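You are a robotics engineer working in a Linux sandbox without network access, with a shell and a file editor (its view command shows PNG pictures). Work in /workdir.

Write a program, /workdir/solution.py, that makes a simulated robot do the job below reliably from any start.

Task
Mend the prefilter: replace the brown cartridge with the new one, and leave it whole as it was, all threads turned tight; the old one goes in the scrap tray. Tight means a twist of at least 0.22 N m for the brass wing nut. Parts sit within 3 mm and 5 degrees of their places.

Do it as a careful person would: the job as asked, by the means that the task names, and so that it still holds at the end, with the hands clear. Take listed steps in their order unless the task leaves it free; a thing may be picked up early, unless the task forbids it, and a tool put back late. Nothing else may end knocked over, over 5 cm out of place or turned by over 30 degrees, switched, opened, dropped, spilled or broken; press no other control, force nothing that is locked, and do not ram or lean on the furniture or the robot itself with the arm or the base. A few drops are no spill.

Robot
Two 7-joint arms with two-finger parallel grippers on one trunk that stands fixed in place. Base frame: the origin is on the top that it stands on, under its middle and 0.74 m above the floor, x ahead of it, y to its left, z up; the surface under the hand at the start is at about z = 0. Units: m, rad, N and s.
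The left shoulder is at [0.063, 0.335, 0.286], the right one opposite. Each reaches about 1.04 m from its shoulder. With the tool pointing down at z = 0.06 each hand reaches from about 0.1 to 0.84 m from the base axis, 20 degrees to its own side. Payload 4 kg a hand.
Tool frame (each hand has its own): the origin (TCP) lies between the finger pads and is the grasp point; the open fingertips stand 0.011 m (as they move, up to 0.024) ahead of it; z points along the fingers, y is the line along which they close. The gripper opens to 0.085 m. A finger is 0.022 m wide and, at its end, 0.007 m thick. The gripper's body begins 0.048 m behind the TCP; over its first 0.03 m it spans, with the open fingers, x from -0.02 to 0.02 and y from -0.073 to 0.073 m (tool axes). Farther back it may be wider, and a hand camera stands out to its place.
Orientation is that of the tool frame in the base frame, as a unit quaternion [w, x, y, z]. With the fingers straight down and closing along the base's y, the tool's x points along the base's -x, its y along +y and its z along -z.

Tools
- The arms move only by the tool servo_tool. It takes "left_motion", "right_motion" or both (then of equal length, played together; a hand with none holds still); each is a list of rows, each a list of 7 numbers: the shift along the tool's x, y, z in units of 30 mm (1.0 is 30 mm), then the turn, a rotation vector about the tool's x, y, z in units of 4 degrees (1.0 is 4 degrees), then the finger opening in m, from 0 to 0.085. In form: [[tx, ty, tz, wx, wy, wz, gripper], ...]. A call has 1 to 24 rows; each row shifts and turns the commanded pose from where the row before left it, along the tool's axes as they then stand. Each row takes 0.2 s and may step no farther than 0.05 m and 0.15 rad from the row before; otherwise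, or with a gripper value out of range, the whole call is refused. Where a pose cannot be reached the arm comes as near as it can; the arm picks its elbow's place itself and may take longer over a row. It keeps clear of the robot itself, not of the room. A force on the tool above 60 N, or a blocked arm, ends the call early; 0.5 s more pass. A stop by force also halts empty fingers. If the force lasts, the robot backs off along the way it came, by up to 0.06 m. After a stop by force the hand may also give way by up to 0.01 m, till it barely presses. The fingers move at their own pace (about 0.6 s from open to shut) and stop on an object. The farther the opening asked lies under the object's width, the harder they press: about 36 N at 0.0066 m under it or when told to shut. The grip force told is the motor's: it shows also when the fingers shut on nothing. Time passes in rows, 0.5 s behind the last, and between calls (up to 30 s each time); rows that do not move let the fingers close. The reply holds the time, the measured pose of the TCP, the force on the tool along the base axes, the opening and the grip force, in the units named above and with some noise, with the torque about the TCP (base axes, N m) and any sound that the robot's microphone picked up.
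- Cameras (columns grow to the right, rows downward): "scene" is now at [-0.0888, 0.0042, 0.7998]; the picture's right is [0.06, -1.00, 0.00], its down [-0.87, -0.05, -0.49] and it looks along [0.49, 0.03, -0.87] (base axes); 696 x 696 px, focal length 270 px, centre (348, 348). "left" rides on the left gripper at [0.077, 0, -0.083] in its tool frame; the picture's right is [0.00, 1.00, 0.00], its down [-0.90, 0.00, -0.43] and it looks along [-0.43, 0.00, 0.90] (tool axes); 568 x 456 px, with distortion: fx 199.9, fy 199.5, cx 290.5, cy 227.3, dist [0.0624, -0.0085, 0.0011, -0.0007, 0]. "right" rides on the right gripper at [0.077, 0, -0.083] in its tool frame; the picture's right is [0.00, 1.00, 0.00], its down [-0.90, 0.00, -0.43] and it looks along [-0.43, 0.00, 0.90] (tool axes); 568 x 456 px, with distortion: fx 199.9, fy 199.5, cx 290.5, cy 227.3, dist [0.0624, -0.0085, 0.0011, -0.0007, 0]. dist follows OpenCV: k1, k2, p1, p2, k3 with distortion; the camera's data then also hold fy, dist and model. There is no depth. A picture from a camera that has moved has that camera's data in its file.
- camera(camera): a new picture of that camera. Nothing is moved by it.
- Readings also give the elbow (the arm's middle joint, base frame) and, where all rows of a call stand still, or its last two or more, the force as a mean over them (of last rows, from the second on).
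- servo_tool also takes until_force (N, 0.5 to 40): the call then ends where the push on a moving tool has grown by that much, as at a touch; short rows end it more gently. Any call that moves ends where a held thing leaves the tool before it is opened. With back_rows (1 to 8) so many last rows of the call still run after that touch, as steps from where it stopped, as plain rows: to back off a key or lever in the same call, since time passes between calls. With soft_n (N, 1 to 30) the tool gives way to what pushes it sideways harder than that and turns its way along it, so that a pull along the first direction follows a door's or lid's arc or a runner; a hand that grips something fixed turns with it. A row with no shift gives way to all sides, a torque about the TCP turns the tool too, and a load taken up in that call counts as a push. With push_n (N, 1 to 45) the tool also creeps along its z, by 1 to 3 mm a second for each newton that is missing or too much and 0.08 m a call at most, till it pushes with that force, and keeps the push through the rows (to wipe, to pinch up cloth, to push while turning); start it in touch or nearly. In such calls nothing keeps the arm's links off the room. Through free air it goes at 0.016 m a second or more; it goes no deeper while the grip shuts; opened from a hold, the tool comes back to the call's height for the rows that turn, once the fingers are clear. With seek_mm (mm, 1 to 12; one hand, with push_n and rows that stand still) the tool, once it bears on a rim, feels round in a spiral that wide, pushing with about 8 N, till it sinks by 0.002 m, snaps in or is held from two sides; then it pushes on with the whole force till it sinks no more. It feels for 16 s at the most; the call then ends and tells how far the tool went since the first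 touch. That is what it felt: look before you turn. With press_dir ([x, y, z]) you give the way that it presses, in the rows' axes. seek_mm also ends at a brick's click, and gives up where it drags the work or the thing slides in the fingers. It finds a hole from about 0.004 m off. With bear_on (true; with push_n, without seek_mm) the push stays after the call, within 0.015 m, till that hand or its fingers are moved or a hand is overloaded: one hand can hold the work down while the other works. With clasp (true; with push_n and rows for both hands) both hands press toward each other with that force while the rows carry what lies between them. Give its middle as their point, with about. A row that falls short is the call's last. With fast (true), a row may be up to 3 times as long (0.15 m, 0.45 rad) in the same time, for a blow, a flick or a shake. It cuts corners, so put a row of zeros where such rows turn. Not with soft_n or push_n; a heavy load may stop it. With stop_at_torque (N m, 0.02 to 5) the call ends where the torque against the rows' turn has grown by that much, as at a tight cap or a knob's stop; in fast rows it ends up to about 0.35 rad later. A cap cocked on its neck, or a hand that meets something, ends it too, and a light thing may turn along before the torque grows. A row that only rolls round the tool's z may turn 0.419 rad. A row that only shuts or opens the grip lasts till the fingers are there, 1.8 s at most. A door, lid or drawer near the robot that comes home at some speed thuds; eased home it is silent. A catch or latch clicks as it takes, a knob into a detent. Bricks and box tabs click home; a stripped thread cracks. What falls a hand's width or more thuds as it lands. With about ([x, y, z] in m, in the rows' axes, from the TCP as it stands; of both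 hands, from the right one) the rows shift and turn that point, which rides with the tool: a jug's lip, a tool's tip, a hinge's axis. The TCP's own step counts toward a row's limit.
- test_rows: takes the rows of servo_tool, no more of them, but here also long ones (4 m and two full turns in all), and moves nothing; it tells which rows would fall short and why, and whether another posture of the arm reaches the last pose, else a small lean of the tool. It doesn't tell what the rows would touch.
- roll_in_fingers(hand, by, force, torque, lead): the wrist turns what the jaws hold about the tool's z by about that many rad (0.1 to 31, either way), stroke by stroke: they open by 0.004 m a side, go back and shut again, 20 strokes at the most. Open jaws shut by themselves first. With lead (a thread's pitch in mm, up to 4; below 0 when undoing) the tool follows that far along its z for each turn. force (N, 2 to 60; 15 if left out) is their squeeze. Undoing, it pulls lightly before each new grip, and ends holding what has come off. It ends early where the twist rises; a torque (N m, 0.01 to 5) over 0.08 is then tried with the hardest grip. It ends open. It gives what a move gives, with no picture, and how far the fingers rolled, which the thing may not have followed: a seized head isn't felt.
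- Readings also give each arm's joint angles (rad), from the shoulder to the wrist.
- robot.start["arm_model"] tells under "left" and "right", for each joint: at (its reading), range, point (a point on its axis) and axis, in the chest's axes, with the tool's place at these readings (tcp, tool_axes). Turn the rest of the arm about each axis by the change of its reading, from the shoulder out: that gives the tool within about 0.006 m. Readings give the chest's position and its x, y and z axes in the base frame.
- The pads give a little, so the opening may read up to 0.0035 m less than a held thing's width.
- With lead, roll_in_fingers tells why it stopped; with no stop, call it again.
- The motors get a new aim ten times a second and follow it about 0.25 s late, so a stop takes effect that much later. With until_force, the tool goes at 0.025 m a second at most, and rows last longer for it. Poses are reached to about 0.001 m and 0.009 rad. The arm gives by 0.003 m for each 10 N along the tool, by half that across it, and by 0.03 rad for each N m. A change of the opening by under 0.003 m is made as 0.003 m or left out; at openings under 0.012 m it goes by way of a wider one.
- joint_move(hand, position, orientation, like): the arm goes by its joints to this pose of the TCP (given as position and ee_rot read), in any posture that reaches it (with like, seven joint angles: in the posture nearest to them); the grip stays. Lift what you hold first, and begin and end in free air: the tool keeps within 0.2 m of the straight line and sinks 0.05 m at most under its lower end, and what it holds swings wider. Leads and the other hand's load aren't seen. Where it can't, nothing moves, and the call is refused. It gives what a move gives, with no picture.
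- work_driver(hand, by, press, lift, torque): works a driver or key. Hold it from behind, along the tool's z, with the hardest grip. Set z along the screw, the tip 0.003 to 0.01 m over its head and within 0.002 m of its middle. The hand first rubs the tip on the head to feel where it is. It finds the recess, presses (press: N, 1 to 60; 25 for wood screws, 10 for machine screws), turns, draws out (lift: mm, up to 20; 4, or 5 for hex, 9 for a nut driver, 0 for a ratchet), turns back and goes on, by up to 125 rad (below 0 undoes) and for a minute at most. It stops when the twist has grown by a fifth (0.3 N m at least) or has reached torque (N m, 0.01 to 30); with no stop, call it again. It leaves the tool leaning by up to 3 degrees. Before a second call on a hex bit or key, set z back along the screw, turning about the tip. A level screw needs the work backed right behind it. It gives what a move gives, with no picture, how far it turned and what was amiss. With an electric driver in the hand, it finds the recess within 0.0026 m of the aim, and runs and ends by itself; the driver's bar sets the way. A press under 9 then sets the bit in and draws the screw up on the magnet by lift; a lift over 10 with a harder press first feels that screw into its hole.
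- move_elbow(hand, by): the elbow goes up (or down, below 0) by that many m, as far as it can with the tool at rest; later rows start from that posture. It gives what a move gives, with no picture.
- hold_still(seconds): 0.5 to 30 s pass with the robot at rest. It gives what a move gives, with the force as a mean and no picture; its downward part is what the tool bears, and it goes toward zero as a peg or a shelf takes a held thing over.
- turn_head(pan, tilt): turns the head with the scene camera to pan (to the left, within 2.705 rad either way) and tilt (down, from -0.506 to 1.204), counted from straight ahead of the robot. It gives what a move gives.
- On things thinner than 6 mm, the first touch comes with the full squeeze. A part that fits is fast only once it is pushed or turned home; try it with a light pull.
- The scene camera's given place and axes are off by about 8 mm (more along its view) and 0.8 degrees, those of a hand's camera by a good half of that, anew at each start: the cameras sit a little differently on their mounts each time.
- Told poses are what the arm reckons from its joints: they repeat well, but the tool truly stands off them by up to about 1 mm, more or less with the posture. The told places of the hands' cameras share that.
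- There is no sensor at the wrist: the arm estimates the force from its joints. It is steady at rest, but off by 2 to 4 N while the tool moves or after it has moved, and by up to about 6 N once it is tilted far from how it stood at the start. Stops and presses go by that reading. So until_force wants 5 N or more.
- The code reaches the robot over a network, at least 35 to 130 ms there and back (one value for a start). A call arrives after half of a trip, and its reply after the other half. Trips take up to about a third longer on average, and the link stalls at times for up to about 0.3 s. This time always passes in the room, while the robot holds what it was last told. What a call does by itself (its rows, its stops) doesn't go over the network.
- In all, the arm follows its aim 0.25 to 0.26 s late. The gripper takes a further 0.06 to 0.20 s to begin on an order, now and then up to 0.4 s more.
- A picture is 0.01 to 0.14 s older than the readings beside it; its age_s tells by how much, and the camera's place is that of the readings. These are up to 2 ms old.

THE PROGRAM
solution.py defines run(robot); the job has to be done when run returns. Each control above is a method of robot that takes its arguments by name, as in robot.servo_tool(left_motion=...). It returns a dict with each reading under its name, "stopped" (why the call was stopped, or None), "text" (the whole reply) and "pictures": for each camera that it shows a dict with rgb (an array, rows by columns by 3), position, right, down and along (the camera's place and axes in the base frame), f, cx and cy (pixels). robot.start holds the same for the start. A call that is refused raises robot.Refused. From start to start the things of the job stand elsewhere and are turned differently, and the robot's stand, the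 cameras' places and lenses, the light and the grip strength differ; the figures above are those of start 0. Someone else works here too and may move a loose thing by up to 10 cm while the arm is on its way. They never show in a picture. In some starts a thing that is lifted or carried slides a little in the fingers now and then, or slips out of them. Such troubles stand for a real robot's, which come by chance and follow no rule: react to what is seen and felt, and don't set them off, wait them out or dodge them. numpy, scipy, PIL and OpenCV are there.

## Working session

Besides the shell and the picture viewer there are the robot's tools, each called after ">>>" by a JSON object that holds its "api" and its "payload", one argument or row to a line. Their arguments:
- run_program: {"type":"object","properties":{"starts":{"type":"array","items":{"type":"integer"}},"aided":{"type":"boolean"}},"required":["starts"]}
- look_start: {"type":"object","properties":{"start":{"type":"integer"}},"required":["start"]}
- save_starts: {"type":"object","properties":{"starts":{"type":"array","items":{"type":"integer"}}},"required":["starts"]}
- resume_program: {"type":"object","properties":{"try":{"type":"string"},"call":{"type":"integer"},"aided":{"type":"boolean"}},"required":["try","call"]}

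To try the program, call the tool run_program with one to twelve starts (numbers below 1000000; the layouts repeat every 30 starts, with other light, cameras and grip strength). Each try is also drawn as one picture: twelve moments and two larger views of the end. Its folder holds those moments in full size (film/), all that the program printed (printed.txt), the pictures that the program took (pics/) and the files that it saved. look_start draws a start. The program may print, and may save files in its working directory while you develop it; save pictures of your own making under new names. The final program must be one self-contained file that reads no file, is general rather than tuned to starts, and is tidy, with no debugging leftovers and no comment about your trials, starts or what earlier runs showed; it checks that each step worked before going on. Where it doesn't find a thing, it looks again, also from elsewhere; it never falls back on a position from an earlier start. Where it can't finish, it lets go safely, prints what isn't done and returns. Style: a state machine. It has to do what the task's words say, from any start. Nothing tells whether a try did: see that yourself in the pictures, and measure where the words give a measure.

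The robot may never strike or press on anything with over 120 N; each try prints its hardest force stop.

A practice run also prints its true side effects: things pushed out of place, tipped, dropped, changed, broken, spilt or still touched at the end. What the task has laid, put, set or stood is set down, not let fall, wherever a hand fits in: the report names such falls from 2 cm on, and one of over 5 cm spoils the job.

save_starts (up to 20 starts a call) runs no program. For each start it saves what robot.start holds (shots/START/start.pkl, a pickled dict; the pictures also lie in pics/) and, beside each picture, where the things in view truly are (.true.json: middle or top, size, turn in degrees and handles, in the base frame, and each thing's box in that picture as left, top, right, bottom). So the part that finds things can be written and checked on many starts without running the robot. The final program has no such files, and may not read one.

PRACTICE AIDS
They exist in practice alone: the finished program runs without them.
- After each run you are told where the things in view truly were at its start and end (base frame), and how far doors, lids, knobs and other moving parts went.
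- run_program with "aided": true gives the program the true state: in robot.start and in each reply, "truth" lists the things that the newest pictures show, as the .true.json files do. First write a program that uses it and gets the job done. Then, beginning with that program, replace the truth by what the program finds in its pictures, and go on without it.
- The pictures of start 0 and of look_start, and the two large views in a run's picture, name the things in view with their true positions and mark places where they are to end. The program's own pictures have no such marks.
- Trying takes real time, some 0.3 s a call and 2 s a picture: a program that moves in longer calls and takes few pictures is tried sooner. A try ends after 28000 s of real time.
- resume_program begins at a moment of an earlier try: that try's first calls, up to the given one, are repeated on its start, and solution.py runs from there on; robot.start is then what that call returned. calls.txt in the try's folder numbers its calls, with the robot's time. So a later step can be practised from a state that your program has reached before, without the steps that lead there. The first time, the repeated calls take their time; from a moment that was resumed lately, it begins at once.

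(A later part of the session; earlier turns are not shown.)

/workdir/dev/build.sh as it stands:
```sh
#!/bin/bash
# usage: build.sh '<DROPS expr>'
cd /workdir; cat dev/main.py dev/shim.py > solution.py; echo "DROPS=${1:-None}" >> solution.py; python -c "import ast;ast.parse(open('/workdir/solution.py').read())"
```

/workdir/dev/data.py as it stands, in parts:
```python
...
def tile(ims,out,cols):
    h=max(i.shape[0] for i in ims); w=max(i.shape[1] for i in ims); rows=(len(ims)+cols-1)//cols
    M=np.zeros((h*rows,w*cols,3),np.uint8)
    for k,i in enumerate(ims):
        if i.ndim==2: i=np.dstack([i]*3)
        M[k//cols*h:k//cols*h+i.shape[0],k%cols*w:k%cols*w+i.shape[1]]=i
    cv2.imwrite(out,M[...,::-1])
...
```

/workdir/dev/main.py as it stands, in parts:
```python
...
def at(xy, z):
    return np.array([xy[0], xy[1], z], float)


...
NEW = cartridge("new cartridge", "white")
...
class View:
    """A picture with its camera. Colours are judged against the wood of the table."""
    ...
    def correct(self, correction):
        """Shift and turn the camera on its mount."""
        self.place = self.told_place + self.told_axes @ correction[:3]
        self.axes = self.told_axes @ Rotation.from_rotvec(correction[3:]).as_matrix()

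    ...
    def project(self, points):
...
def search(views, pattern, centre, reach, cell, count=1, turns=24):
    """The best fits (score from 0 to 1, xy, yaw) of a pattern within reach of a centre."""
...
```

```bash
cd /workdir; cat dev/a3.py | sed -n 1,260p; cat dev/data.py
```

```text
import math, pickle
import numpy as np
from scipy.spatial.transform import Rotation as Rot
PI=math.pi
DOWN=np.diag([-1.,1.,-1.])
def frame(yaw,pitch=0.): return Rot.from_euler('ZY',[yaw,-pitch]).as_matrix()@DOWN
class Hand:
    def __init__(s,w,name):
        s.w,s.name=w,name; s.grip=0.085; s.yaw=0.; s.pitch=0.; s.sync()
    def read(s,k): return s.w.last[s.name+'_'+k]
    @property
    def pos(s): return np.array(s.read('position'))
    @property
    def rot(s):
        q=s.read('ee_rot'); return Rot.from_quat([*q[1:],q[0]]).as_matrix()
    def sync(s):
        s.p,s.R=s.pos,s.rot
        y=math.atan2(-s.R[0,1],s.R[1,1]); s.yaw+=(y-s.yaw+PI)%(2*PI)-PI
    def rows(s,p=None,yaw=None,pitch=0.,step=0.04,turn=0.14):
        p=s.p if p is None else np.array(p,float); yaw=s.yaw if yaw is None else yaw
        pure=np.linalg.norm(p-s.p)<1e-9 and pitch==s.pitch==0
        n=max(1,math.ceil(np.linalg.norm(p-s.p)/step),math.ceil(math.hypot(yaw-s.yaw,pitch-s.pitch)/turn))
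        out=[];P,R=s.p,s.R
        for i in range(1,n+1):
            t=i/n; Q=s.p+(p-s.p)*t; S=frame(s.yaw+(yaw-s.yaw)*t,s.pitch+(pitch-s.pitch)*t)
            out.append([*map(float,R.T@(Q-P)/0.03),*map(float,Rot.from_matrix(R.T@S).as_rotvec()/math.radians(4)),s.grip]); P,R=Q,S
        s.p,s.R,s.yaw,s.pitch=P,R,yaw,pitch
        return out
    def spin(s,ang,dz=0.,turn=0.4):
        n=math.ceil(abs(ang)/turn); s.yaw+=ang; s.R=Rot.from_euler('z',ang).as_matrix()@s.R; s.p=s.p+[0,0,dz]
        return [[0,0,-dz/n/0.03,0,0,-ang/n/math.radians(4),s.grip]]*n
    def jaws(s,g):
        s.grip=g; return [[0,0,0,0,0,0,g]]
    def play(s,rows,**k):
        for i in range(0,len(rows),24):
            r=s.w.last=s.w.robot.servo_tool(**{s.name+'_motion':rows[i:i+24]},**k)
            extra=[l for l in r['text'].split('\n') if not l.startswith(('left_','right_','left j','right j','chest','head','time'))]
            if extra and 'as much as was asked' not in extra[0]: print('  NOTE',r['time_s'],extra)
            if r['stopped'] or k.get('push_n'): s.sync(); break
        return r['stopped']
    def go(s,p=None,yaw=None,pitch=0.,step=0.04,**k):
        st=s.play(s.rows(p,yaw,pitch,step),**k)
        if st and 'left the tool' in st: raise RuntimeError('SLIP')
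        if np.linalg.norm(s.pos-s.p)>0.003 and not st:
            t=s.p.copy(); s.sync(); s.play(s.rows(t)); 
        s.check()
        return st
    def az(s,xy): return math.atan2(xy[1]-(0.33 if s.name=='left' else -0.33),xy[0]-0.06)
    def mid(s,xy): return s.az(xy)+(PI if s.name=='left' else -PI)
    def travel(s,p,yaw):
        sy=0.33 if s.name=='left' else -0.33
        r=math.hypot(p[0]-0.06,p[1]-sy); dz=p[2]+0.0235; d=math.hypot(r,dz); a,b=0.4208,0.3143
        q4=math.acos(min(1,(d*d-a*a-b*b)/(2*a*b))); q2=math.atan2(r,dz)-math.atan2(b*math.sin(q4),a+b*math.cos(q4))
        g=-1 if s.name=='left' else 1
        q=[g*s.az(p),q2,0,q4,0,PI-q2-q4,g*(yaw-s.mid(p))]
        x,y,z,w=Rot.from_matrix(frame(yaw)).as_quat()
        r=s.w.last=s.w.robot.joint_move(hand=s.name,position=[float(v) for v in p],orientation=[w,x,y,z],like=q)
        s.p,s.R,s.yaw=np.array(p,float),frame(yaw),yaw
        extra=[l for l in r['text'].split('\n') if not l.startswith(('left_','right_','left j','right j','chest','head','time'))]
        if extra or abs(s.read('joint angles')[2])>0.4: print('  JM',r['time_s'],extra,s.read('joint angles'))
        s.check()
    def check(s):
        if np.linalg.norm(s.pos-s.p)>0.005: raise RuntimeError(f'SHORT {s.name} {s.p} {s.pos}')
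    def settle(s,p):
        for i in range(4):
            e=np.array(p)-s.pos
            if np.linalg.norm(e[:2])<0.0004 and abs(e[2])<0.001: break
            s.p=s.pos; s.go(p)
class W:
    def __init__(s,robot): s.robot=robot; s.last=robot.start; s.T={}; s.log=[]; s.upd(robot.start); s.L=Hand(s,'left'); s.R=Hand(s,'right')
    def upd(s,r):
        for t in r['truth']: s.T[t['name']]=t
    def look(s,c,tag):
        r=s.robot.camera(camera=c); s.upd(r)
        s.log.append(dict(tag=tag,cam=c,pic=r['pictures'][c],truth=r['truth'],read={k:v for k,v in s.last.items() if k not in('truth','pictures','text')}))
        return r
    def xy(s,n):
        t=s.T[n]; return np.array(t.get('centre',t.get('top'))[:2])
    def inhand(s,H,n,tag):
        r=s.look(H.name,tag); t=s.T[n]
        rel=H.rot.T@(np.array(t['centre'])-H.pos)*1e3
        if tag.endswith(('grip','off')): s.rel=rel
        if np.linalg.norm(rel-s.rel)>1.9 or t['tilt']>1: print('SLIDE',tag,s.last['time_s'],np.round(rel-s.rel,0),'tilt',t['tilt'],'o',H.read('opening'))
        if H.read('opening')<0.004: raise RuntimeError('SLIP at '+tag)
NUT,DOME,OLD,NEW='brass wing nut','clear filter dome','brown cartridge','cartridge'
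def obstacles(w,skip=None):
    pts=[]
    for n,t in w.T.items():
        if n in('scrap',skip): continue
        a=math.radians(t['yaw']); u=np.array([math.cos(a),math.sin(a)]); v=np.array([-u[1],u[0]])
        for i in np.linspace(-.5,.5,9):
            for j in np.linspace(-.5,.5,5): pts.append([*(np.array(t['centre'][:2])+u*i*t['size'][0]+v*j*t['size'][1]),t['foot_top_z'][1]])
    a=math.radians(w.yaw0); u=np.array([math.cos(a),math.sin(a)])
    for i in np.linspace(-.12,.12,9): pts.append([*(w.c+u*i),0.05])
    pts.append([*w.c,0.21])
    for p in ([0,0],[0.06,-0.33],[0.06,0.33]):
        for k in range(8): pts.append([p[0]+0.06*math.cos(k*PI/4),p[1]+0.06*math.sin(k*PI/4),1])
    return np.array(pts)
def best_yaw(w,xy,z,skip,cands):
    O=obstacles(w,skip); best=[]
    for y in cands:
        R=frame(y); d=1
        for q in ([0,0.05,0.02],[0,-0.05,0.02],[0,0.07,-0.03],[0,-0.07,-0.03],[0.09,0.04,-0.06],[0.09,-0.04,-0.06]):
            P=np.array([*xy,z])+R@q; m=O[:,2]>P[2]-0.02
            d=min(d,np.linalg.norm(O[m,:2]-P[:2],axis=1).min())
        best.append(min(d,0.06)-0.003*abs(y-w.R.mid(xy)-1.5))
    return cands[int(np.argmax(best))]
def spot(w):
    O=obstacles(w); G=np.array([[x,y] for x in np.arange(0.1,0.55,0.01) for y in np.arange(-0.5,0.1,0.01)])
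    d=np.linalg.norm(G[:,None]-O[None,:,:2],axis=2).min(1)
    sc=np.minimum(d,0.12)-0.1*np.linalg.norm(G-w.c,axis=1)-(np.linalg.norm(G-[0.06,-0.33],axis=1)<0.27)
    return G[sc.argmax()]
def yaws(w,xy): return list(w.R.mid(xy)+np.arange(-2.6,2.61,0.2))
def fetch(w,H,n,z,tag,opening=0.085,yawfix=None):
    for k in range(4):
        xy=w.xy(n)
        y=best_yaw(w,xy,z,n,yaws(w,xy) if yawfix is None else [a for a in math.radians(w.T[n]['yaw']+yawfix)+PI*np.arange(-3,2) if abs(a-H.mid(xy))<2.7])
        H.go([*H.p[:2],0.32]); H.play(H.jaws(0.085)); H.travel([*xy,0.32],y); w.look(H.name,tag+'_high')
        if np.linalg.norm(w.xy(n)-xy)>0.003: print('MOVED at high',n,xy,w.xy(n)); continue
        H.go([*xy,z+0.045]); w.look(H.name,tag+'_low')
        if np.linalg.norm(w.xy(n)-xy)>0.003: print('MOVED at low',n,xy,w.xy(n)); continue
        H.grip=opening; H.go([*xy,z]); H.settle([*xy,z]); H.play(H.jaws(0.0)); w.inhand(H,n,tag+'_grip'); return
def put(w,H,n,xy,z,tag,high):
    H.go([*H.p[:2],high],step=0.03); w.inhand(H,n,tag+'_lifted')
    H.travel([*xy,high],best_yaw(w,xy,z,n,yaws(w,xy)) if H.name=='right' else H.mid(xy)-2.0); H.go([*xy,z+0.04]); w.inhand(H,n,tag+'_carried')
    H.go([*xy,z-0.01],step=0.005,until_force=6)
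    H.play(H.jaws(0.085 if n!=NUT else 0.05)); H.go([*xy,z+0.06]); w.look(H.name,tag+'_put'); H.go([*xy,0.32])
def mount(w,H,n,ztouch,zseat,tag,high):
    H.go([*H.p[:2],high],step=0.03); w.inhand(H,n,tag+'_lifted')
    H.travel([*w.c,high],H.mid(w.c)+1.5); H.go([*w.c,ztouch+0.012]); H.settle([*w.c,ztouch+0.012]); w.inhand(H,n,tag+'_carried')
    for k in range(3):
        H.go([*H.p[:2],zseat-0.015],step=0.005,until_force=7); print(tag,'stop',np.round((H.pos-[*w.c,zseat])*1e3,1))
        if H.pos[2]<zseat+0.003: break
        H.play(H.jaws(0.0)*2,push_n=8,seek_mm=5); print(tag,'seek',np.round((H.pos-[*w.c,zseat])*1e3,1))
        if H.pos[2]<zseat+0.003: break
    w.inhand(H,n,tag+'_seated')
def run(robot):
    w=W(robot)
    try: job(w)
    except RuntimeError as e:
        print('ERR',e,w.last['time_s'],w.R.pos,w.L.pos); w.look('right','slip'); w.look('left','slip')
        w.last=robot.hold_still(seconds=2); w.look('scene','slip')
        for H,p,y in((w.R,[0.36,-0.33,0.45],-0.6),(w.L,[0.36,0.27,0.45],0.3)):
            H.sync(); H.play(H.rows([*H.p[:2],0.40])); H.travel(p,y)
        for c in('scene','left','right'): w.look(c,'slipsurvey')
        for n in(NUT,DOME,OLD,NEW): print(n[:9],w.T[n]['centre'],w.T[n]['tilt'])
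    finally: pickle.dump(w.log,open('log.pkl','wb'))
def job(w):
    L,H=w.L,w.R
    L.travel([0.36,0.27,0.45],0.3); H.travel([0.36,-0.33,0.45],-0.6)
    w.last=w.robot.turn_head(pan=-0.1,tilt=1.1)
    for c in('scene','left','right'): w.look(c,'survey')
    c=w.c=w.xy(NUT); w.yaw0=w.T[NUT]['yaw']
    for dx,dy,z,y in [(0.077,0,0.36,2.0),(0,0,0.257,2.4),(0.077,0,0.257,1.3),(0,0,0.257,0.2),(0,0.05,0.32,-0.6),(0.077,0,0.257,-1.7),(0,0,0.257,-2.0)]:
        y+=H.mid(c); H.travel([*(c+frame(y)[:2,:2]@[-dx,dy]),z],y); w.look('right','calib')
    y=[a for a in math.radians(w.yaw0+22.5)+PI*np.arange(-3,2) if -2.6<a-H.mid(c)<-2.6+PI][0]
    z=0.218; H.grip=0.07; H.travel([*c,0.25],y); H.go([*c,z]); H.settle([*c,z])
    for k in range(24):
        z0=H.pos[2]
        H.play(H.jaws(0.0)+H.spin(PI,0.000625)+H.rows(H.p+[0,0,0.004])+H.jaws(0.0)); z+=0.000625
        if H.pos[2]-z0>0.003: break
        H.play(H.jaws(0.07)+H.rows([*c,z])+H.spin(-PI))
    print('off after',k+1,H.pos[2]-z0); w.inhand(H,NUT,'nut_off')
    put(w,H,NUT,spot(w),0.026,'nut',0.30)
    H.grip=0.085; H.travel([*c,0.32],H.mid(c)+1.5); H.go([*c,0.25]); w.look('right','dome_on'); H.go([*c,0.196]); H.settle([*c,0.196]); H.play(H.jaws(0.)); w.inhand(H,DOME,'dome_grip')
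    put(w,H,DOME,spot(w),0.151,'dome',0.375)
    T=w.xy('scrap'); G=L if np.linalg.norm(T-[0.06,0.33])>0.26 else H
    if G is L: H.travel([0.36,-0.45,0.40],-1.5); L.travel([*c,0.33],L.mid(c)-2.0)
    else: H.travel([*c,0.33],H.mid(c)+1.5)
    G.go([*c,0.25]); w.look(G.name,'old_on'); G.go([*c,0.164]); G.play(G.jaws(0.)); w.inhand(G,OLD,'old_grip')
    put(w,G,OLD,T,0.115,'old',0.335)
    if G is L: L.travel([0.36,0.27,0.45],0.3)
    else: H.travel([*c,0.33],H.mid(c)+1.5)
    fetch(w,H,NEW,0.111,'new'); mount(w,H,NEW,0.318,0.164,'new',0.335); H.play(H.jaws(0.085)); H.go([*c,0.25]); w.look('right','new_on')
    fetch(w,H,DOME,0.151,'dome2'); mount(w,H,DOME,0.358,0.196,'dome2',0.375); H.play(H.jaws(0.085)); H.go([*c,0.25]); w.look('right','dome_on2')
    fetch(w,H,NUT,0.026,'nut2',0.05,-22.5); mount(w,H,NUT,0.233,0.226,'nut2',0.30)
    z=0.226; H.go([*H.p[:2],H.pos[2]-0.001]); H.play(H.jaws(0.07)+H.rows([*c,z])); H.travel([*c,z],H.yaw-PI); H.play(H.spin(PI))
    for k in range(20):
        st=H.play(H.jaws(0.0)+H.spin(-PI,-0.000625,turn=0.2),stop_at_torque=0.7); z-=0.000625
        if st: break
        H.play(H.jaws(0.07)+H.rows([*c,max(z,0.218)])+H.spin(PI))
    for j in range(12):
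        H.play(H.spin(-0.05))
        if H.read('wrist_torque')[2]>0.9: break
    t=H.read('wrist_torque')[2]; o=H.read('opening'); H.play(H.jaws(0.07)); print('tight after',k+1,t,H.read('wrist_torque')[2],o)
    H.go([*c,0.25]); w.look('right','end'); print(w.T[NUT]['centre']); H.go([*c,0.35])
import pickle,glob,numpy as np,cv2
def logs(pats=('013_start1','013_start2','015_*')):
    out={}
    for p in pats:
        for f in sorted(glob.glob(f'/workdir/runs/{p}/log.pkl')): out[f.split('/')[-2]]=pickle.load(open(f,'rb'))
    return out
def tile(ims,out,cols):
    h=max(i.shape[0] for i in ims); w=max(i.shape[1] for i in ims); rows=(len(ims)+cols-1)//cols
    M=np.zeros((h*rows,w*cols,3),np.uint8)
    for k,i in enumerate(ims):
        if i.ndim==2: i=np.dstack([i]*3)
        M[k//cols*h:k//cols*h+i.shape[0],k%cols*w:k%cols*w+i.shape[1]]=i
    cv2.imwrite(out,M[...,::-1])
def T(e,n):
    for t in e['truth']:
        if t['name']==n: return t
```

```bash
cd /workdir; dev/build.sh None; tail -2 solution.py
```

```text
    finally: pickle.dump(r.log,open('log.pkl','wb')); r.say('end')
DROPS=None
```

>>> {"api": "run_program", "payload": {
  "starts": [0,1],
  "aided": true
}}

```text
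start 0: the program ran to its end; ended at 274 s after 106 calls; force stops 0; side effects: none; picture: runs/017_start0/film.png
truly, at the start (base frame, m): cartridge middle [0.259, -0.21, 0.055], turned 42.0 degrees; clear filter dome middle [0.36, -0.1, 0.119], turned -90.0 degrees; brass wing nut middle [0.36, -0.1, 0.204], turned -90.0 degrees; brown cartridge middle [0.36, -0.1, 0.108], turned -90.0 degrees; scrap top [0.34, 0.19, 0.004], turned -90.0 degrees; scrap tray middle [0.34, 0.19, 0.015], turned -90.0 degrees; food tin middle [0.12, -0.08, 0.053], turned -97.0 degrees; leaflet middle [0.712, 0.025, 0.133], turned -89.0 degrees
truly, at the end (base frame, m): cartridge middle [0.259, -0.21, 0.055], turned 42.0 degrees; clear filter dome middle [0.361, -0.1, 0.119], turned -91.0 degrees; brass wing nut middle [0.22, 0.02, 0.012], turned 68.0 degrees; brown cartridge middle [0.36, -0.1, 0.108], turned -90.0 degrees; scrap top [0.34, 0.19, 0.004], turned -90.0 degrees
The new cartridge is on the table.
The wing nut is on the table.
park: there is no free place for the dome
park: there is no free place for the dome
park: there is no free place for the dome
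park: there is no free place for the dome
park: there is no free place for the dome
park: there is no free place for the dome
park: there is no free place for the dome
park: there is no free place for the dome
park: there is no free place for the dome
park: there is no free place for the dome
park: there is no free place for the dome
park: there is no free place for the dome
park: there is no free place for the dome
park: there is no free place for the dome
park: there is no free place for the dome
park: there is no free place for the dome
park: there is no free place for the dome
Not done: the brown cartridge is not yet safely in the scrap tray.
Not done: the new cartridge is not yet safely on the filter.
Not done: the dome is not yet safely on the filter.
Not done: the wing nut is not yet safely on the filter.

start 1: the program ran to its end; ended at 777 s after 299 calls; force stops 0; side effects: none; picture: runs/017_start1/film.png
truly, at the start (base frame, m): cartridge middle [0.551, -0.221, 0.055], turned -23.0 degrees; clear filter dome middle [0.255, -0.028, 0.119], turned -45.0 degrees; brass wing nut middle [0.255, -0.028, 0.204], turned -45.0 degrees; brown cartridge middle [0.255, -0.028, 0.108], turned -45.0 degrees; scrap top [0.035, 0.163, 0.004], turned -45.0 degrees; leaflet middle [0.493, 0.147, 0.133], turned -57.0 degrees
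truly, at the end (base frame, m): cartridge middle [0.254, -0.028, 0.108], turned 23.0 degrees; clear filter dome middle [0.254, -0.028, 0.119], turned -20.0 degrees; brass wing nut middle [0.255, -0.028, 0.204], turned 100.0 degrees; brown cartridge middle [0.04, 0.161, 0.059], turned -15.0 degrees; scrap top [0.035, 0.163, 0.004], turned -45.0 degrees
pick: the fingers closed to 0.000 m, not on the new cartridge
pick: the fingers closed to 0.000 m, not on the new cartridge
pick: the fingers closed to 0.000 m, not on the new cartridge
find: no hand can look at that place
The new cartridge is on the table.
The wing nut is on the table.
The dome is on the table.
The brown cartridge is in the scrap tray.
The new cartridge is on the filter.
pick: the part slipped out of the fingers
The dome is on the filter.
The nut took a twist of 0.98 N m.
The wing nut is on the filter.
The brown cartridge is in the scrap tray.
Done: the new cartridge is in, the nut is tight, the old cartridge is in the tray.
```

```bash
cd /workdir; cut -c1-220 runs/017_start0/trace.txt | head -60; echo; cut -c1-220 runs/017_start1/trace.txt
```

```text
   0.0 survey new cartridge
  68.5    calibrate True [ 0.36012927 -0.10040959] [-2.   0.7  6.7 -4.3  1.5 -0.4] | true [0.36, -0.1, 0.204] yaw -90.0 tilt 0
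  68.5 find new cartridge
  75.1    examine at [ 0.26  -0.208] -> [ 0.258 -0.21 ] yaw 0 tilt 0 | true [0.259, -0.21, 0.055] yaw 42.0 tilt 0
  75.1 unscrew wing nut
  95.6    check_width 0.0175 z 0.2185 Tz 0.13
 103.6    check_width 0.0175 z 0.2192 Tz 0.03
 112.2    check_width 0.0175 z 0.2197 Tz -0.07
 120.6    check_width 0.0175 z 0.2207 Tz 0.01
 129.4    check_width 0.0175 z 0.2218 Tz -0.17
 137.9    check_width 0.0175 z 0.2221 Tz -0.05
 146.6    check_width 0.0175 z 0.2231 Tz -0.17
 155.5    check_width 0.0175 z 0.2239 Tz 0.01
 164.6    check_width 0.0175 z 0.2248 Tz -0.13
 173.5    check_width 0.0175 z 0.2253 Tz -0.08
 182.2    check_width 0.0175 z 0.2264 Tz -0.04
 190.7    check_width 0.0175 z 0.2316 Tz -0.11
 190.7    check_width 0.0175 z 0.2316 Tz -0.11
 195.4 park wing nut
 213.1    NOTE stopped in row 6 (right hand): the force on the tool changed by as much as was asked; the commanded pose now lies on the row's line, as far along as the tool got
 214.3    release at [0.2202 0.0196 0.0277]
 215.3    set_down [0.2201 0.0196] yaw 22 tilt 0 seen [0.2208 0.0202] yaw 22 tilt 0 | true [0.22, 0.02, 0.012] yaw 68.0 tilt 0
 215.3 take_off dome
 215.3    choose_grip right [ 0.36  -0.1    0.196] z [ 0.  0. -1.] w 0.035 result 0.0 merit 0.040
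 228.0    check_width 0.0348 z 0.1951 Tz 0.1
 230.0 park dome
 230.0    TROUBLE Trouble('there is no free place for the dome') [ 0.36  -0.1    0.374] [0.28 0.27 0.45]
 230.0 back_off dome
 231.4 park dome
 231.4    TROUBLE Trouble('there is no free place for the dome') [ 0.36  -0.1    0.374] [0.28 0.27 0.45]
 231.4 back_off dome
 232.8 park dome
 232.8    TROUBLE Trouble('there is no free place for the dome') [ 0.36  -0.1    0.374] [0.28 0.27 0.45]
 232.8 back_off dome
 234.2 park dome
 234.2    TROUBLE Trouble('there is no free place for the dome') [ 0.36  -0.1    0.374] [0.28 0.27 0.45]
 234.2 back_off dome
 235.6 park dome
 235.6    TROUBLE Trouble('there is no free place for the dome') [ 0.36  -0.1    0.374] [0.28 0.27 0.45]
 235.6 back_off dome
 236.9 park dome
 236.9    TROUBLE Trouble('there is no free place for the dome') [ 0.36  -0.1    0.374] [0.28 0.27 0.45]
 236.9 back_off dome
 238.3 park dome
 238.3    TROUBLE Trouble('there is no free place for the dome') [ 0.36  -0.1    0.374] [0.28 0.27 0.45]
 238.3 back_off dome
 239.7 park dome
 239.7    TROUBLE Trouble('there is no free place for the dome') [ 0.36  -0.1    0.374] [0.28 0.27 0.45]
 239.7 back_off dome
 241.0 park dome
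 241.0    TROUBLE Trouble('there is no free place for the dome') [ 0.36  -0.1    0.374] [0.28 0.27 0.45]
 241.0 back_off dome
 242.4 park dome
 242.4    TROUBLE Trouble('there is no free place for the dome') [ 0.36  -0.1    0.374] [0.28 0.27 0.45]
 242.4 back_off dome
 243.8 park dome
 243.8    TROUBLE Trouble('there is no free place for the dome') [ 0.36  -0.1    0.374] [0.28 0.27 0.45]
 243.8 back_off dome
 245.1 park dome
 245.1    TROUBLE Trouble('there is no free place for the dome') [ 0.36  -0.1    0.374] [0.28 0.27 0.45]

   0.0 survey new cartridge
  67.7    calibrate True [ 0.25415737 -0.02868374] [ 1.8  0.1 -1.6  2.3  2.8  3.2] | true [0.255, -0.028, 0.204] yaw -45.0 tilt 0
  67.7 find new cartridge
  85.1    examine at [ 0.508 -0.044] -> [ 0.528 -0.045] yaw 160 tilt 90 | true [0.551, -0.221, 0.055] yaw -23.0 tilt 0
  85.1 pick new cartridge
  85.1    choose_grip right [ 0.49  -0.031  0.028] z [ 0.66 -0.24 -0.71] w 0.052 result 0.0 merit -0.014
 107.1    TROUBLE Trouble('the fingers closed to 0.000 m, not on the new cartridge') [ 0.49  -0.032  0.027] [0.28 0.27 0.45]
 107.1 back_off new cartridge
 111.7 find new cartridge
 127.8    examine at [ 0.528 -0.045] -> [ 0.555 -0.031] yaw 164 tilt 90 | true [0.551, -0.221, 0.055] yaw -23.0 tilt 0
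 127.8 pick new cartridge
 127.8    choose_grip right [ 0.517 -0.02   0.028] z [ 0.68 -0.19 -0.71] w 0.052 result 0.0 merit -0.016
 154.6    TROUBLE Trouble('the fingers closed to 0.000 m, not on the new cartridge') [ 0.516 -0.02   0.027] [0.28 0.27 0.45]
 154.6 back_off new cartridge
 159.1 find new cartridge
 175.9    examine at [ 0.555 -0.031] -> [ 0.571 -0.017] yaw 160 tilt 90 | true [0.551, -0.221, 0.055] yaw -23.0 tilt 0
 175.9 pick new cartridge
 175.9    choose_grip right [ 0.533 -0.003  0.028] z [ 0.66 -0.24 -0.71] w 0.052 result 0.0 merit -0.014
 198.7    TROUBLE Trouble('the fingers closed to 0.000 m, not on the new cartridge') [ 0.533 -0.003  0.027] [0.28 0.27 0.45]
 198.7 back_off new cartridge
 203.4 find new cartridge
 215.8    TROUBLE Trouble('no hand can look at that place') [ 0.611 -0.078  0.32 ] [0.28 0.27 0.45]
 215.8 back_off new cartridge
 217.5 find new cartridge
 223.8    examine at [ 0.548 -0.22 ] -> [ 0.55  -0.222] yaw 0 tilt 0 | true [0.551, -0.221, 0.055] yaw -23.0 tilt 0
 223.8 unscrew wing nut
 251.4    check_width 0.0176 z 0.2180 Tz 0.12
 260.2    check_width 0.0176 z 0.2190 Tz 0.03
 268.9    check_width 0.0176 z 0.2200 Tz 0.07
 277.7    check_width 0.0176 z 0.2203 Tz 0.05
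 286.4    check_width 0.0176 z 0.2216 Tz -0.03
 295.0    check_width 0.0176 z 0.2220 Tz 0.18
 303.9    check_width 0.0176 z 0.2231 Tz 0.13
 312.8    check_width 0.0176 z 0.2235 Tz 0.12
 321.5    check_width 0.0176 z 0.2247 Tz -0.01
 330.1    check_width 0.0176 z 0.2247 Tz -0.06
 338.8    check_width 0.0176 z 0.2261 Tz 0.05
 347.8    check_width 0.0176 z 0.2313 Tz -0.04
 347.8    check_width 0.0176 z 0.2313 Tz -0.04
 352.4 park wing nut
 370.0    NOTE stopped in row 7 (right hand): the force on the tool changed by as much as was asked; the commanded pose now lies on the row's line, as far along as the tool got
 371.0    release at [0.2541 0.1511 0.0282]
 372.0    set_down [0.2542 0.1513] yaw 45 tilt 0 seen [0.2542 0.152 ] yaw 45 tilt 0 | true [0.255, 0.152, 0.012] yaw 91.0 tilt 0
 372.0 take_off dome
 372.0    choose_grip right [ 0.254 -0.029  0.196] z [-0.  0. -1.] w 0.035 result 0.0 merit 0.040
 385.1    check_width 0.0344 z 0.1959 Tz -0.15
 387.1 park dome
 400.6    NOTE stopped in row 7 (right hand): the force on the tool changed by as much as was asked; the commanded pose now lies on the row's line, as far along as the tool got
 401.7    release at [ 0.4744 -0.0682  0.1511]
 402.7    set_down [ 0.4742 -0.0687] yaw 0 tilt 0 seen [ 0.4749 -0.0694] yaw 0 tilt 0 | true [0.475, -0.068, 0.074] yaw -46.0 tilt 0
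 402.7 take_off brown cartridge
 402.7    choose_grip right [ 0.254 -0.029  0.164] z [-0.  0. -1.] w 0.052 result 0.0 merit 0.040
 416.0    check_width 0.0504 z 0.1634 Tz 0.05
 417.8 scrap brown cartridge
 431.9    NOTE stopped in row 7 (right hand): the force on the tool changed by as much as was asked; the commanded pose now lies on the row's line, as far along as the tool got
 433.1    release at [0.0402 0.1604 0.115 ]
 434.0    set_down [0.04 0.16] yaw 390 tilt 0 seen [0.0405 0.159 ] yaw 390 tilt 0 | true [0.04, 0.161, 0.059] yaw -15.0 tilt 0
 434.0 pick new cartridge
 434.0    choose_grip right [ 0.55  -0.222  0.111] z [ 0.  0. -1.] w 0.052 result 0.0 merit 0.040
 451.4    centre_over [ 0.5505 -0.2225] yaw 0 tilt 0 | true [0.551, -0.221, 0.055] yaw -23.0 tilt 0
 456.3    check_width 0.0516 z 0.1107 Tz -0.06
 458.5 mount new cartridge
 471.7    NOTE stopped in row 14 (right hand): the force on the tool changed by as much as was asked; the commanded pose now lies on the row's line, as far along as the tool got
 472.8    release at [ 0.2546 -0.0286  0.1634]
 472.8 pick dome
 472.8    choose_grip right [ 0.475 -0.069  0.151] z [-0.  0. -1.] w 0.035 result 0.0 merit 0.040
 483.3    centre_over [ 0.4747 -0.0692] yaw 0 tilt 0 | true [0.475, -0.068, 0.074] yaw -46.0 tilt 0
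 488.0    check_width 0.0344 z 0.1511 Tz 0.03
 489.5    NOTE stopped in row 5 (right hand): the held thing left the tool; the commanded pose is now the measured one
 489.5    TROUBLE Slipped('the part slipped out of the fingers') [ 0.474 -0.069  0.262] [0.28 0.27 0.45]
 489.5 take_stock dome
 495.2 find dome
 515.8    examine at [ 0.472 -0.068] -> [ 0.476 -0.068] yaw 0 tilt 0 | true [0.476, -0.069, 0.074] yaw -50.0 tilt 0
 515.8 pick dome
 515.8    choose_grip right [ 0.476 -0.068  0.151] z [ 0. -0. -1.] w 0.035 result 0.0 merit 0.039
 528.3    centre_over [ 0.475  -0.0672] yaw 0 tilt 0 | true [0.476, -0.069, 0.074] yaw -50.0 tilt 0
 533.3    check_width 0.0356 z 0.1510 Tz -0.1
 535.5 mount dome
 547.2    NOTE stopped in row 11 (right hand): the force on the tool changed by as much as was asked; the commanded pose now lies on the row's line, as far along as the tool got
 553.4    NOTE the right tool went since the first touch: [-0.0016, 0.0008, -0.018] | stopped in row 2 (right hand): it sank and bears again, or is held from two sides; the commanded pose is now the measured one
 555.2    NOTE stopped in row 2 (right hand): the force on the tool changed by as much as was asked; the commanded pose now lies on the row's line, as far along as the tool got
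 556.6    release at [ 0.2532 -0.0274  0.1957]
 556.6 pick wing nut
 556.6    choose_grip right [0.254 0.152 0.026] z [ 0. -0. -1.] w 0.0176 result 0.0 merit 0.040
 572.5    centre_over [0.2539 0.1517] yaw 45 tilt 0 | true [0.255, 0.152, 0.012] yaw 91.0 tilt 0
 578.3    check_width 0.0176 z 0.0267 Tz 0.02
 580.9 mount wing nut
 589.2    NOTE stopped in row 6 (right hand): the force on the tool changed by as much as was asked; the commanded pose now lies on the row's line, as far along as the tool got
 590.2    release at [ 0.2541 -0.0286  0.2254]
 590.2 tighten wing nut
 626.5    check_width 0.0176 z 0.2180 Tz -0.02
 635.9    check_width 0.0176 z 0.2187 Tz -0.05
 644.8    check_width 0.0176 z 0.2193 Tz -0.06
 653.5    check_width 0.0176 z 0.2200 Tz 0.17
 663.1    check_width 0.0176 z 0.2207 Tz -0.07
 672.4    check_width 0.0176 z 0.2209 Tz -0.13
 681.1    check_width 0.0176 z 0.2216 Tz -0.01
 689.6    check_width 0.0176 z 0.2221 Tz -0.18
 698.9    check_width 0.0176 z 0.2230 Tz -0.08
 707.6    check_width 0.0176 z 0.2236 Tz -0.07
 716.3    check_width 0.0176 z 0.2237 Tz -0.07
 724.9    check_width 0.0176 z 0.2247 Tz 0.08
 730.7    NOTE stopped in row 4 (right hand): the torque grew by the amount asked; the commanded pose is now the measured one
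 730.7    check_width 0.0176 z 0.2257 Tz -0.31
 741.3 find brown cartridge
 766.7    examine at [0.04  0.159] -> [0.0405 0.159 ] yaw 0 tilt 0 | true [0.04, 0.161, 0.059] yaw -15.0 tilt 0
 766.7 withdraw 
 776.7 end
```

View /workdir/runs/017_start1/film.png

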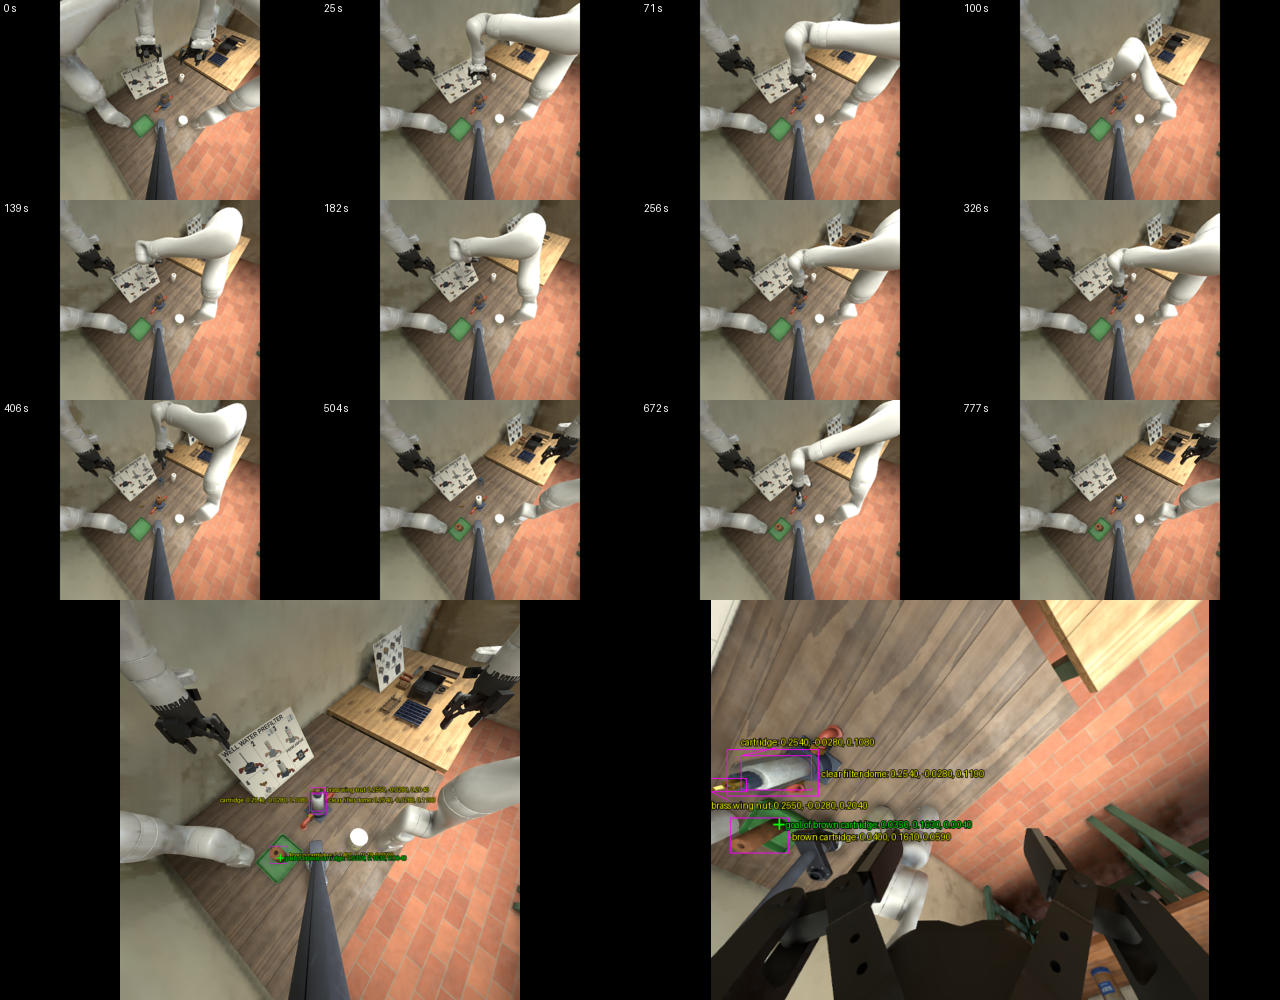

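```bash
cd /workdir; cat > dev/rp.py <<'EOF'
import sys,pickle,glob,importlib.util,numpy as np,cv2
spec=importlib.util.spec_from_file_location('m','/workdir/dev/main.py'); m=importlib.util.module_from_spec(spec); sys.modules['m']=m; spec.loader.exec_module(m)
from data import tile,T
def load(run):
    L=pickle.load(open(f'/workdir/runs/{run}/log.pkl','rb'))
    for e in L:
        if 'png' in e['pic']: e['pic']['rgb']=cv2.imdecode(e['pic'].pop('png'),1)
    return L
def view(e,wood=None): return m.View(e['cam'],e['pic'],e.get('fix',np.zeros(6)),e.get('wood',wood))
def show(L,out,cols=4,scale=0.6):
    ims=[]
    for i,e in L:
        im=cv2.resize(e['pic']['rgb'],None,fx=scale,fy=scale,interpolation=cv2.INTER_AREA).copy()
        cv2.putText(im,f"{i} {e['tag']} {e.get('t',0):.0f}",(4,14),0,0.5,(255,255,0),1); ims.append(im)
    tile(ims,out,cols)
EOF
cd dev; cat > t2.py <<'EOF'
from rp import *
L=load('017_start1')
for i,e in enumerate(L[:32]): print(i,e['tag'],e['cam'],e['t'],e['caller'][-2:],np.round(e['pic']['position'],3))
V=[view(e) for e in L if e['tag']=='survey']
for t,p in m.NEW.looks: print(t,[(round(float(s),2),np.round(x,3)) for s,x,y in m.search(V,p,m.WORKSPACE,0.6,0.004,count=6,turns=8)])
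show(list(enumerate(L))[:20],'m1.png',5,0.5)
EOF
python t2.py
```

```text
0 survey scene 18.0 ['survey', 'overview'] [-0.092 -0.007  0.797]
1 survey left 18.0 ['survey', 'overview'] [0.357 0.269 0.534]
2 survey right 18.0 ['survey', 'overview'] [ 0.377 -0.47   0.534]
3 survey right 24.5 ['g', 'calibrate'] [ 0.252 -0.032  0.404]
4 survey right 27.8 ['g', 'calibrate'] [ 0.253 -0.032  0.341]
5 survey right 30.5 ['g', 'calibrate'] [ 0.181 -0.054  0.404]
6 survey right 33.7 ['g', 'calibrate'] [ 0.182 -0.054  0.341]
7 survey right 42.0 ['g', 'calibrate'] [ 0.256 -0.031  0.34 ]
8 survey right 47.2 ['g', 'calibrate'] [0.28  0.042 0.404]
9 survey right 50.4 ['g', 'calibrate'] [0.28  0.041 0.34 ]
10 survey right 60.5 ['g', 'calibrate'] [ 0.254 -0.031  0.34 ]
11 survey right 64.5 ['g', 'calibrate'] [ 0.286 -0.1    0.404]
12 survey right 67.7 ['g', 'calibrate'] [ 0.286 -0.099  0.341]
13 find right 75.2 ['examine', 'peer'] [ 0.508 -0.044  0.403]
14 find right 79.6 ['examine', 'peer'] [ 0.509 -0.121  0.404]
15 find right 85.1 ['examine', 'peer'] [ 0.513 -0.04   0.404]
16 find right 118.0 ['examine', 'peer'] [ 0.528 -0.046  0.404]
17 find right 122.1 ['examine', 'peer'] [0.548 0.029 0.403]
18 find right 123.8 ['examine', 'peer'] [ 0.568 -0.036  0.404]
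19 find right 126.1 ['examine', 'peer'] [0.569 0.041 0.403]
20 find right 127.8 ['examine', 'peer'] [ 0.566 -0.036  0.404]
21 find right 164.3 ['examine', 'peer'] [ 0.555 -0.032  0.403]
22 find right 169.6 ['examine', 'peer'] [ 0.556 -0.108  0.403]
23 find right 175.9 ['examine', 'peer'] [ 0.557 -0.013  0.404]
24 find right 209.3 ['examine', 'peer'] [ 0.571 -0.017  0.403]
25 find right 214.2 ['examine', 'peer'] [0.572 0.06  0.403]
26 find right 215.8 ['examine', 'peer'] [ 0.611 -0.001  0.403]
27 find right 222.4 ['examine', 'peer'] [ 0.549 -0.221  0.404]
28 find right 223.8 ['examine', 'peer'] [ 0.548 -0.143  0.403]
29 unscrew right 230.6 ['straddle_nut', 'peer'] [ 0.255 -0.028  0.34 ]
30 park right 372.0 ['g', 'set_down'] [0.284 0.081 0.154]
31 park right 402.7 ['g', 'set_down'] [ 0.495 -0.143  0.28 ]
0.0 [(0.37, array([ 0.544, -0.22 ])), (0.26, array([0.616, 0.26 ])), (0.26, array([0.428, 0.328])), (0.26, array([0.704, 0.124])), (0.25, array([0.364, 0.288])), (0.24, array([ 0.108, -0.376]))]
1.5707963267948966 [(0.43, array([ 0.504, -0.04 ])), (0.39, array([ 0.568, -0.248])), (0.38, array([0.384, 0.152])), (0.37, array([0.336, 0.268])), (0.36, array([ 0.016, -0.212])), (0.34, array([ 0.608, -0.284]))]
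```

View /workdir/dev/m1.png

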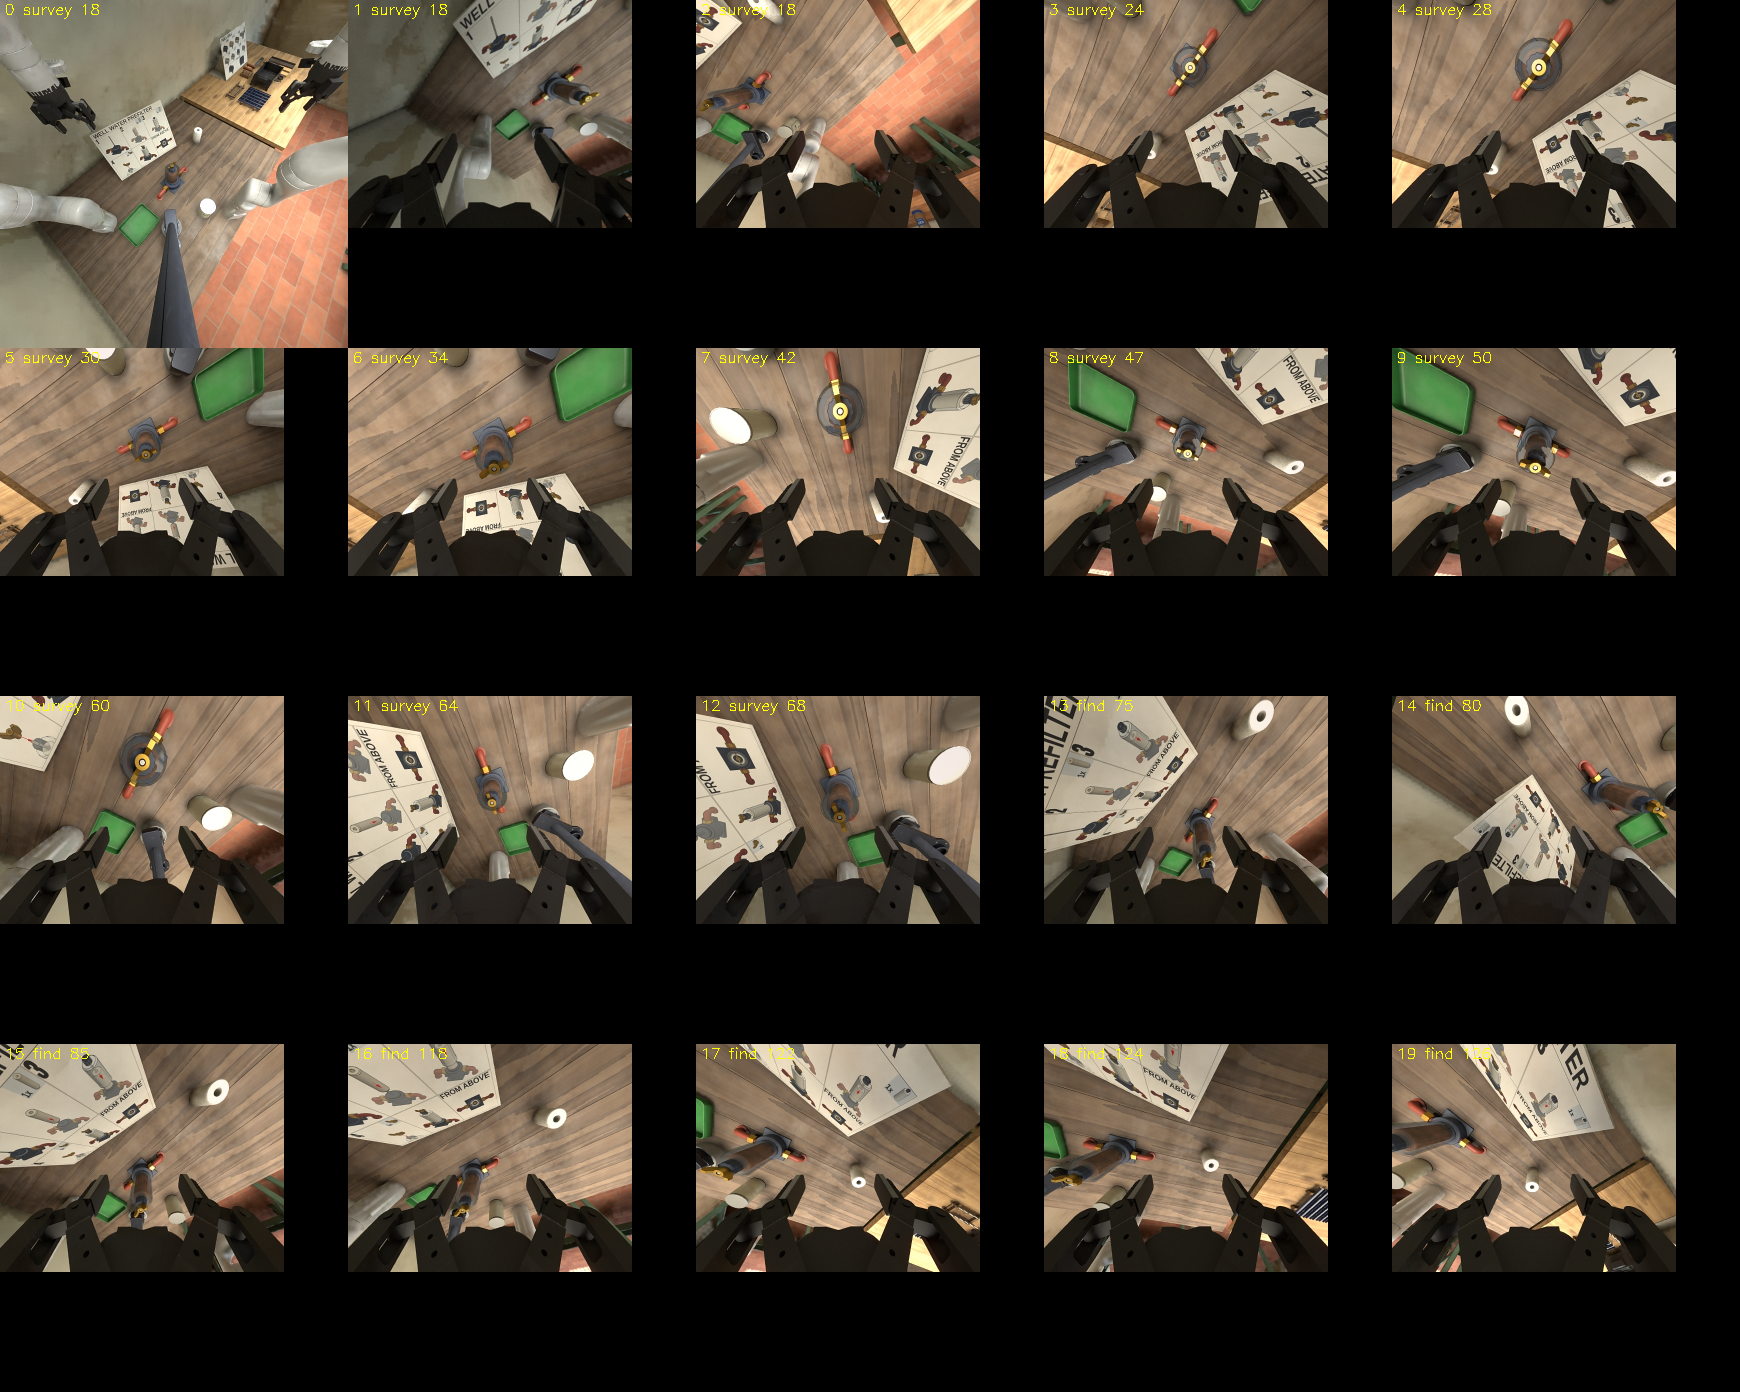

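```bash
cd /workdir/dev; cat > t3.py <<'EOF'
from rp import *
import math
L=load('017_start1')
t=[T(e,'leaflet') for e in L if T(e,'leaflet')][0]; print(t)
a=math.radians(t['yaw']); side=np.array([math.cos(a),math.sin(a),0]); back=np.array([-math.sin(a),math.cos(a),0]); c=m.at(t['centre'],0)
ims=[]
for i in (0,1,14,19,17,13):
    e=L[i]; v=view(e); v.correct(L[13]['fix'] if e['cam']=='right' else np.zeros(6)); im=e['pic']['rgb'].copy()
    f=c-back*0.0965
    for d,col in((0.135,(255,0,0)),):
        q=[f-side*.21,f+side*.21,f+side*.21+back*d+0.265*m.UP,f-side*.21+back*d+0.265*m.UP]
        P=np.concatenate([np.linspace(q[k],q[(k+1)%4],20) for k in range(4)])
        cv2.polylines(im,[v.project(P).astype(np.int32)],True,col,1)
    P=np.linspace(c+back*.0965-side*.21,c+back*.0965+side*.21,20); cv2.polylines(im,[v.project(P).astype(np.int32)],False,(0,0,255),1)
    ims.append(im[:456,:568] if i else im[100:556,50:618])
tile(ims,'m1.png',3)
EOF
python t3.py
```

```text
{'name': 'leaflet', 'centre': [0.493, 0.147, 0.133], 'size': [0.42, 0.193, 0.265], 'yaw': -57.0, 'tilt': 0, 'foot_top_z': [0.0, 0.265]}
```

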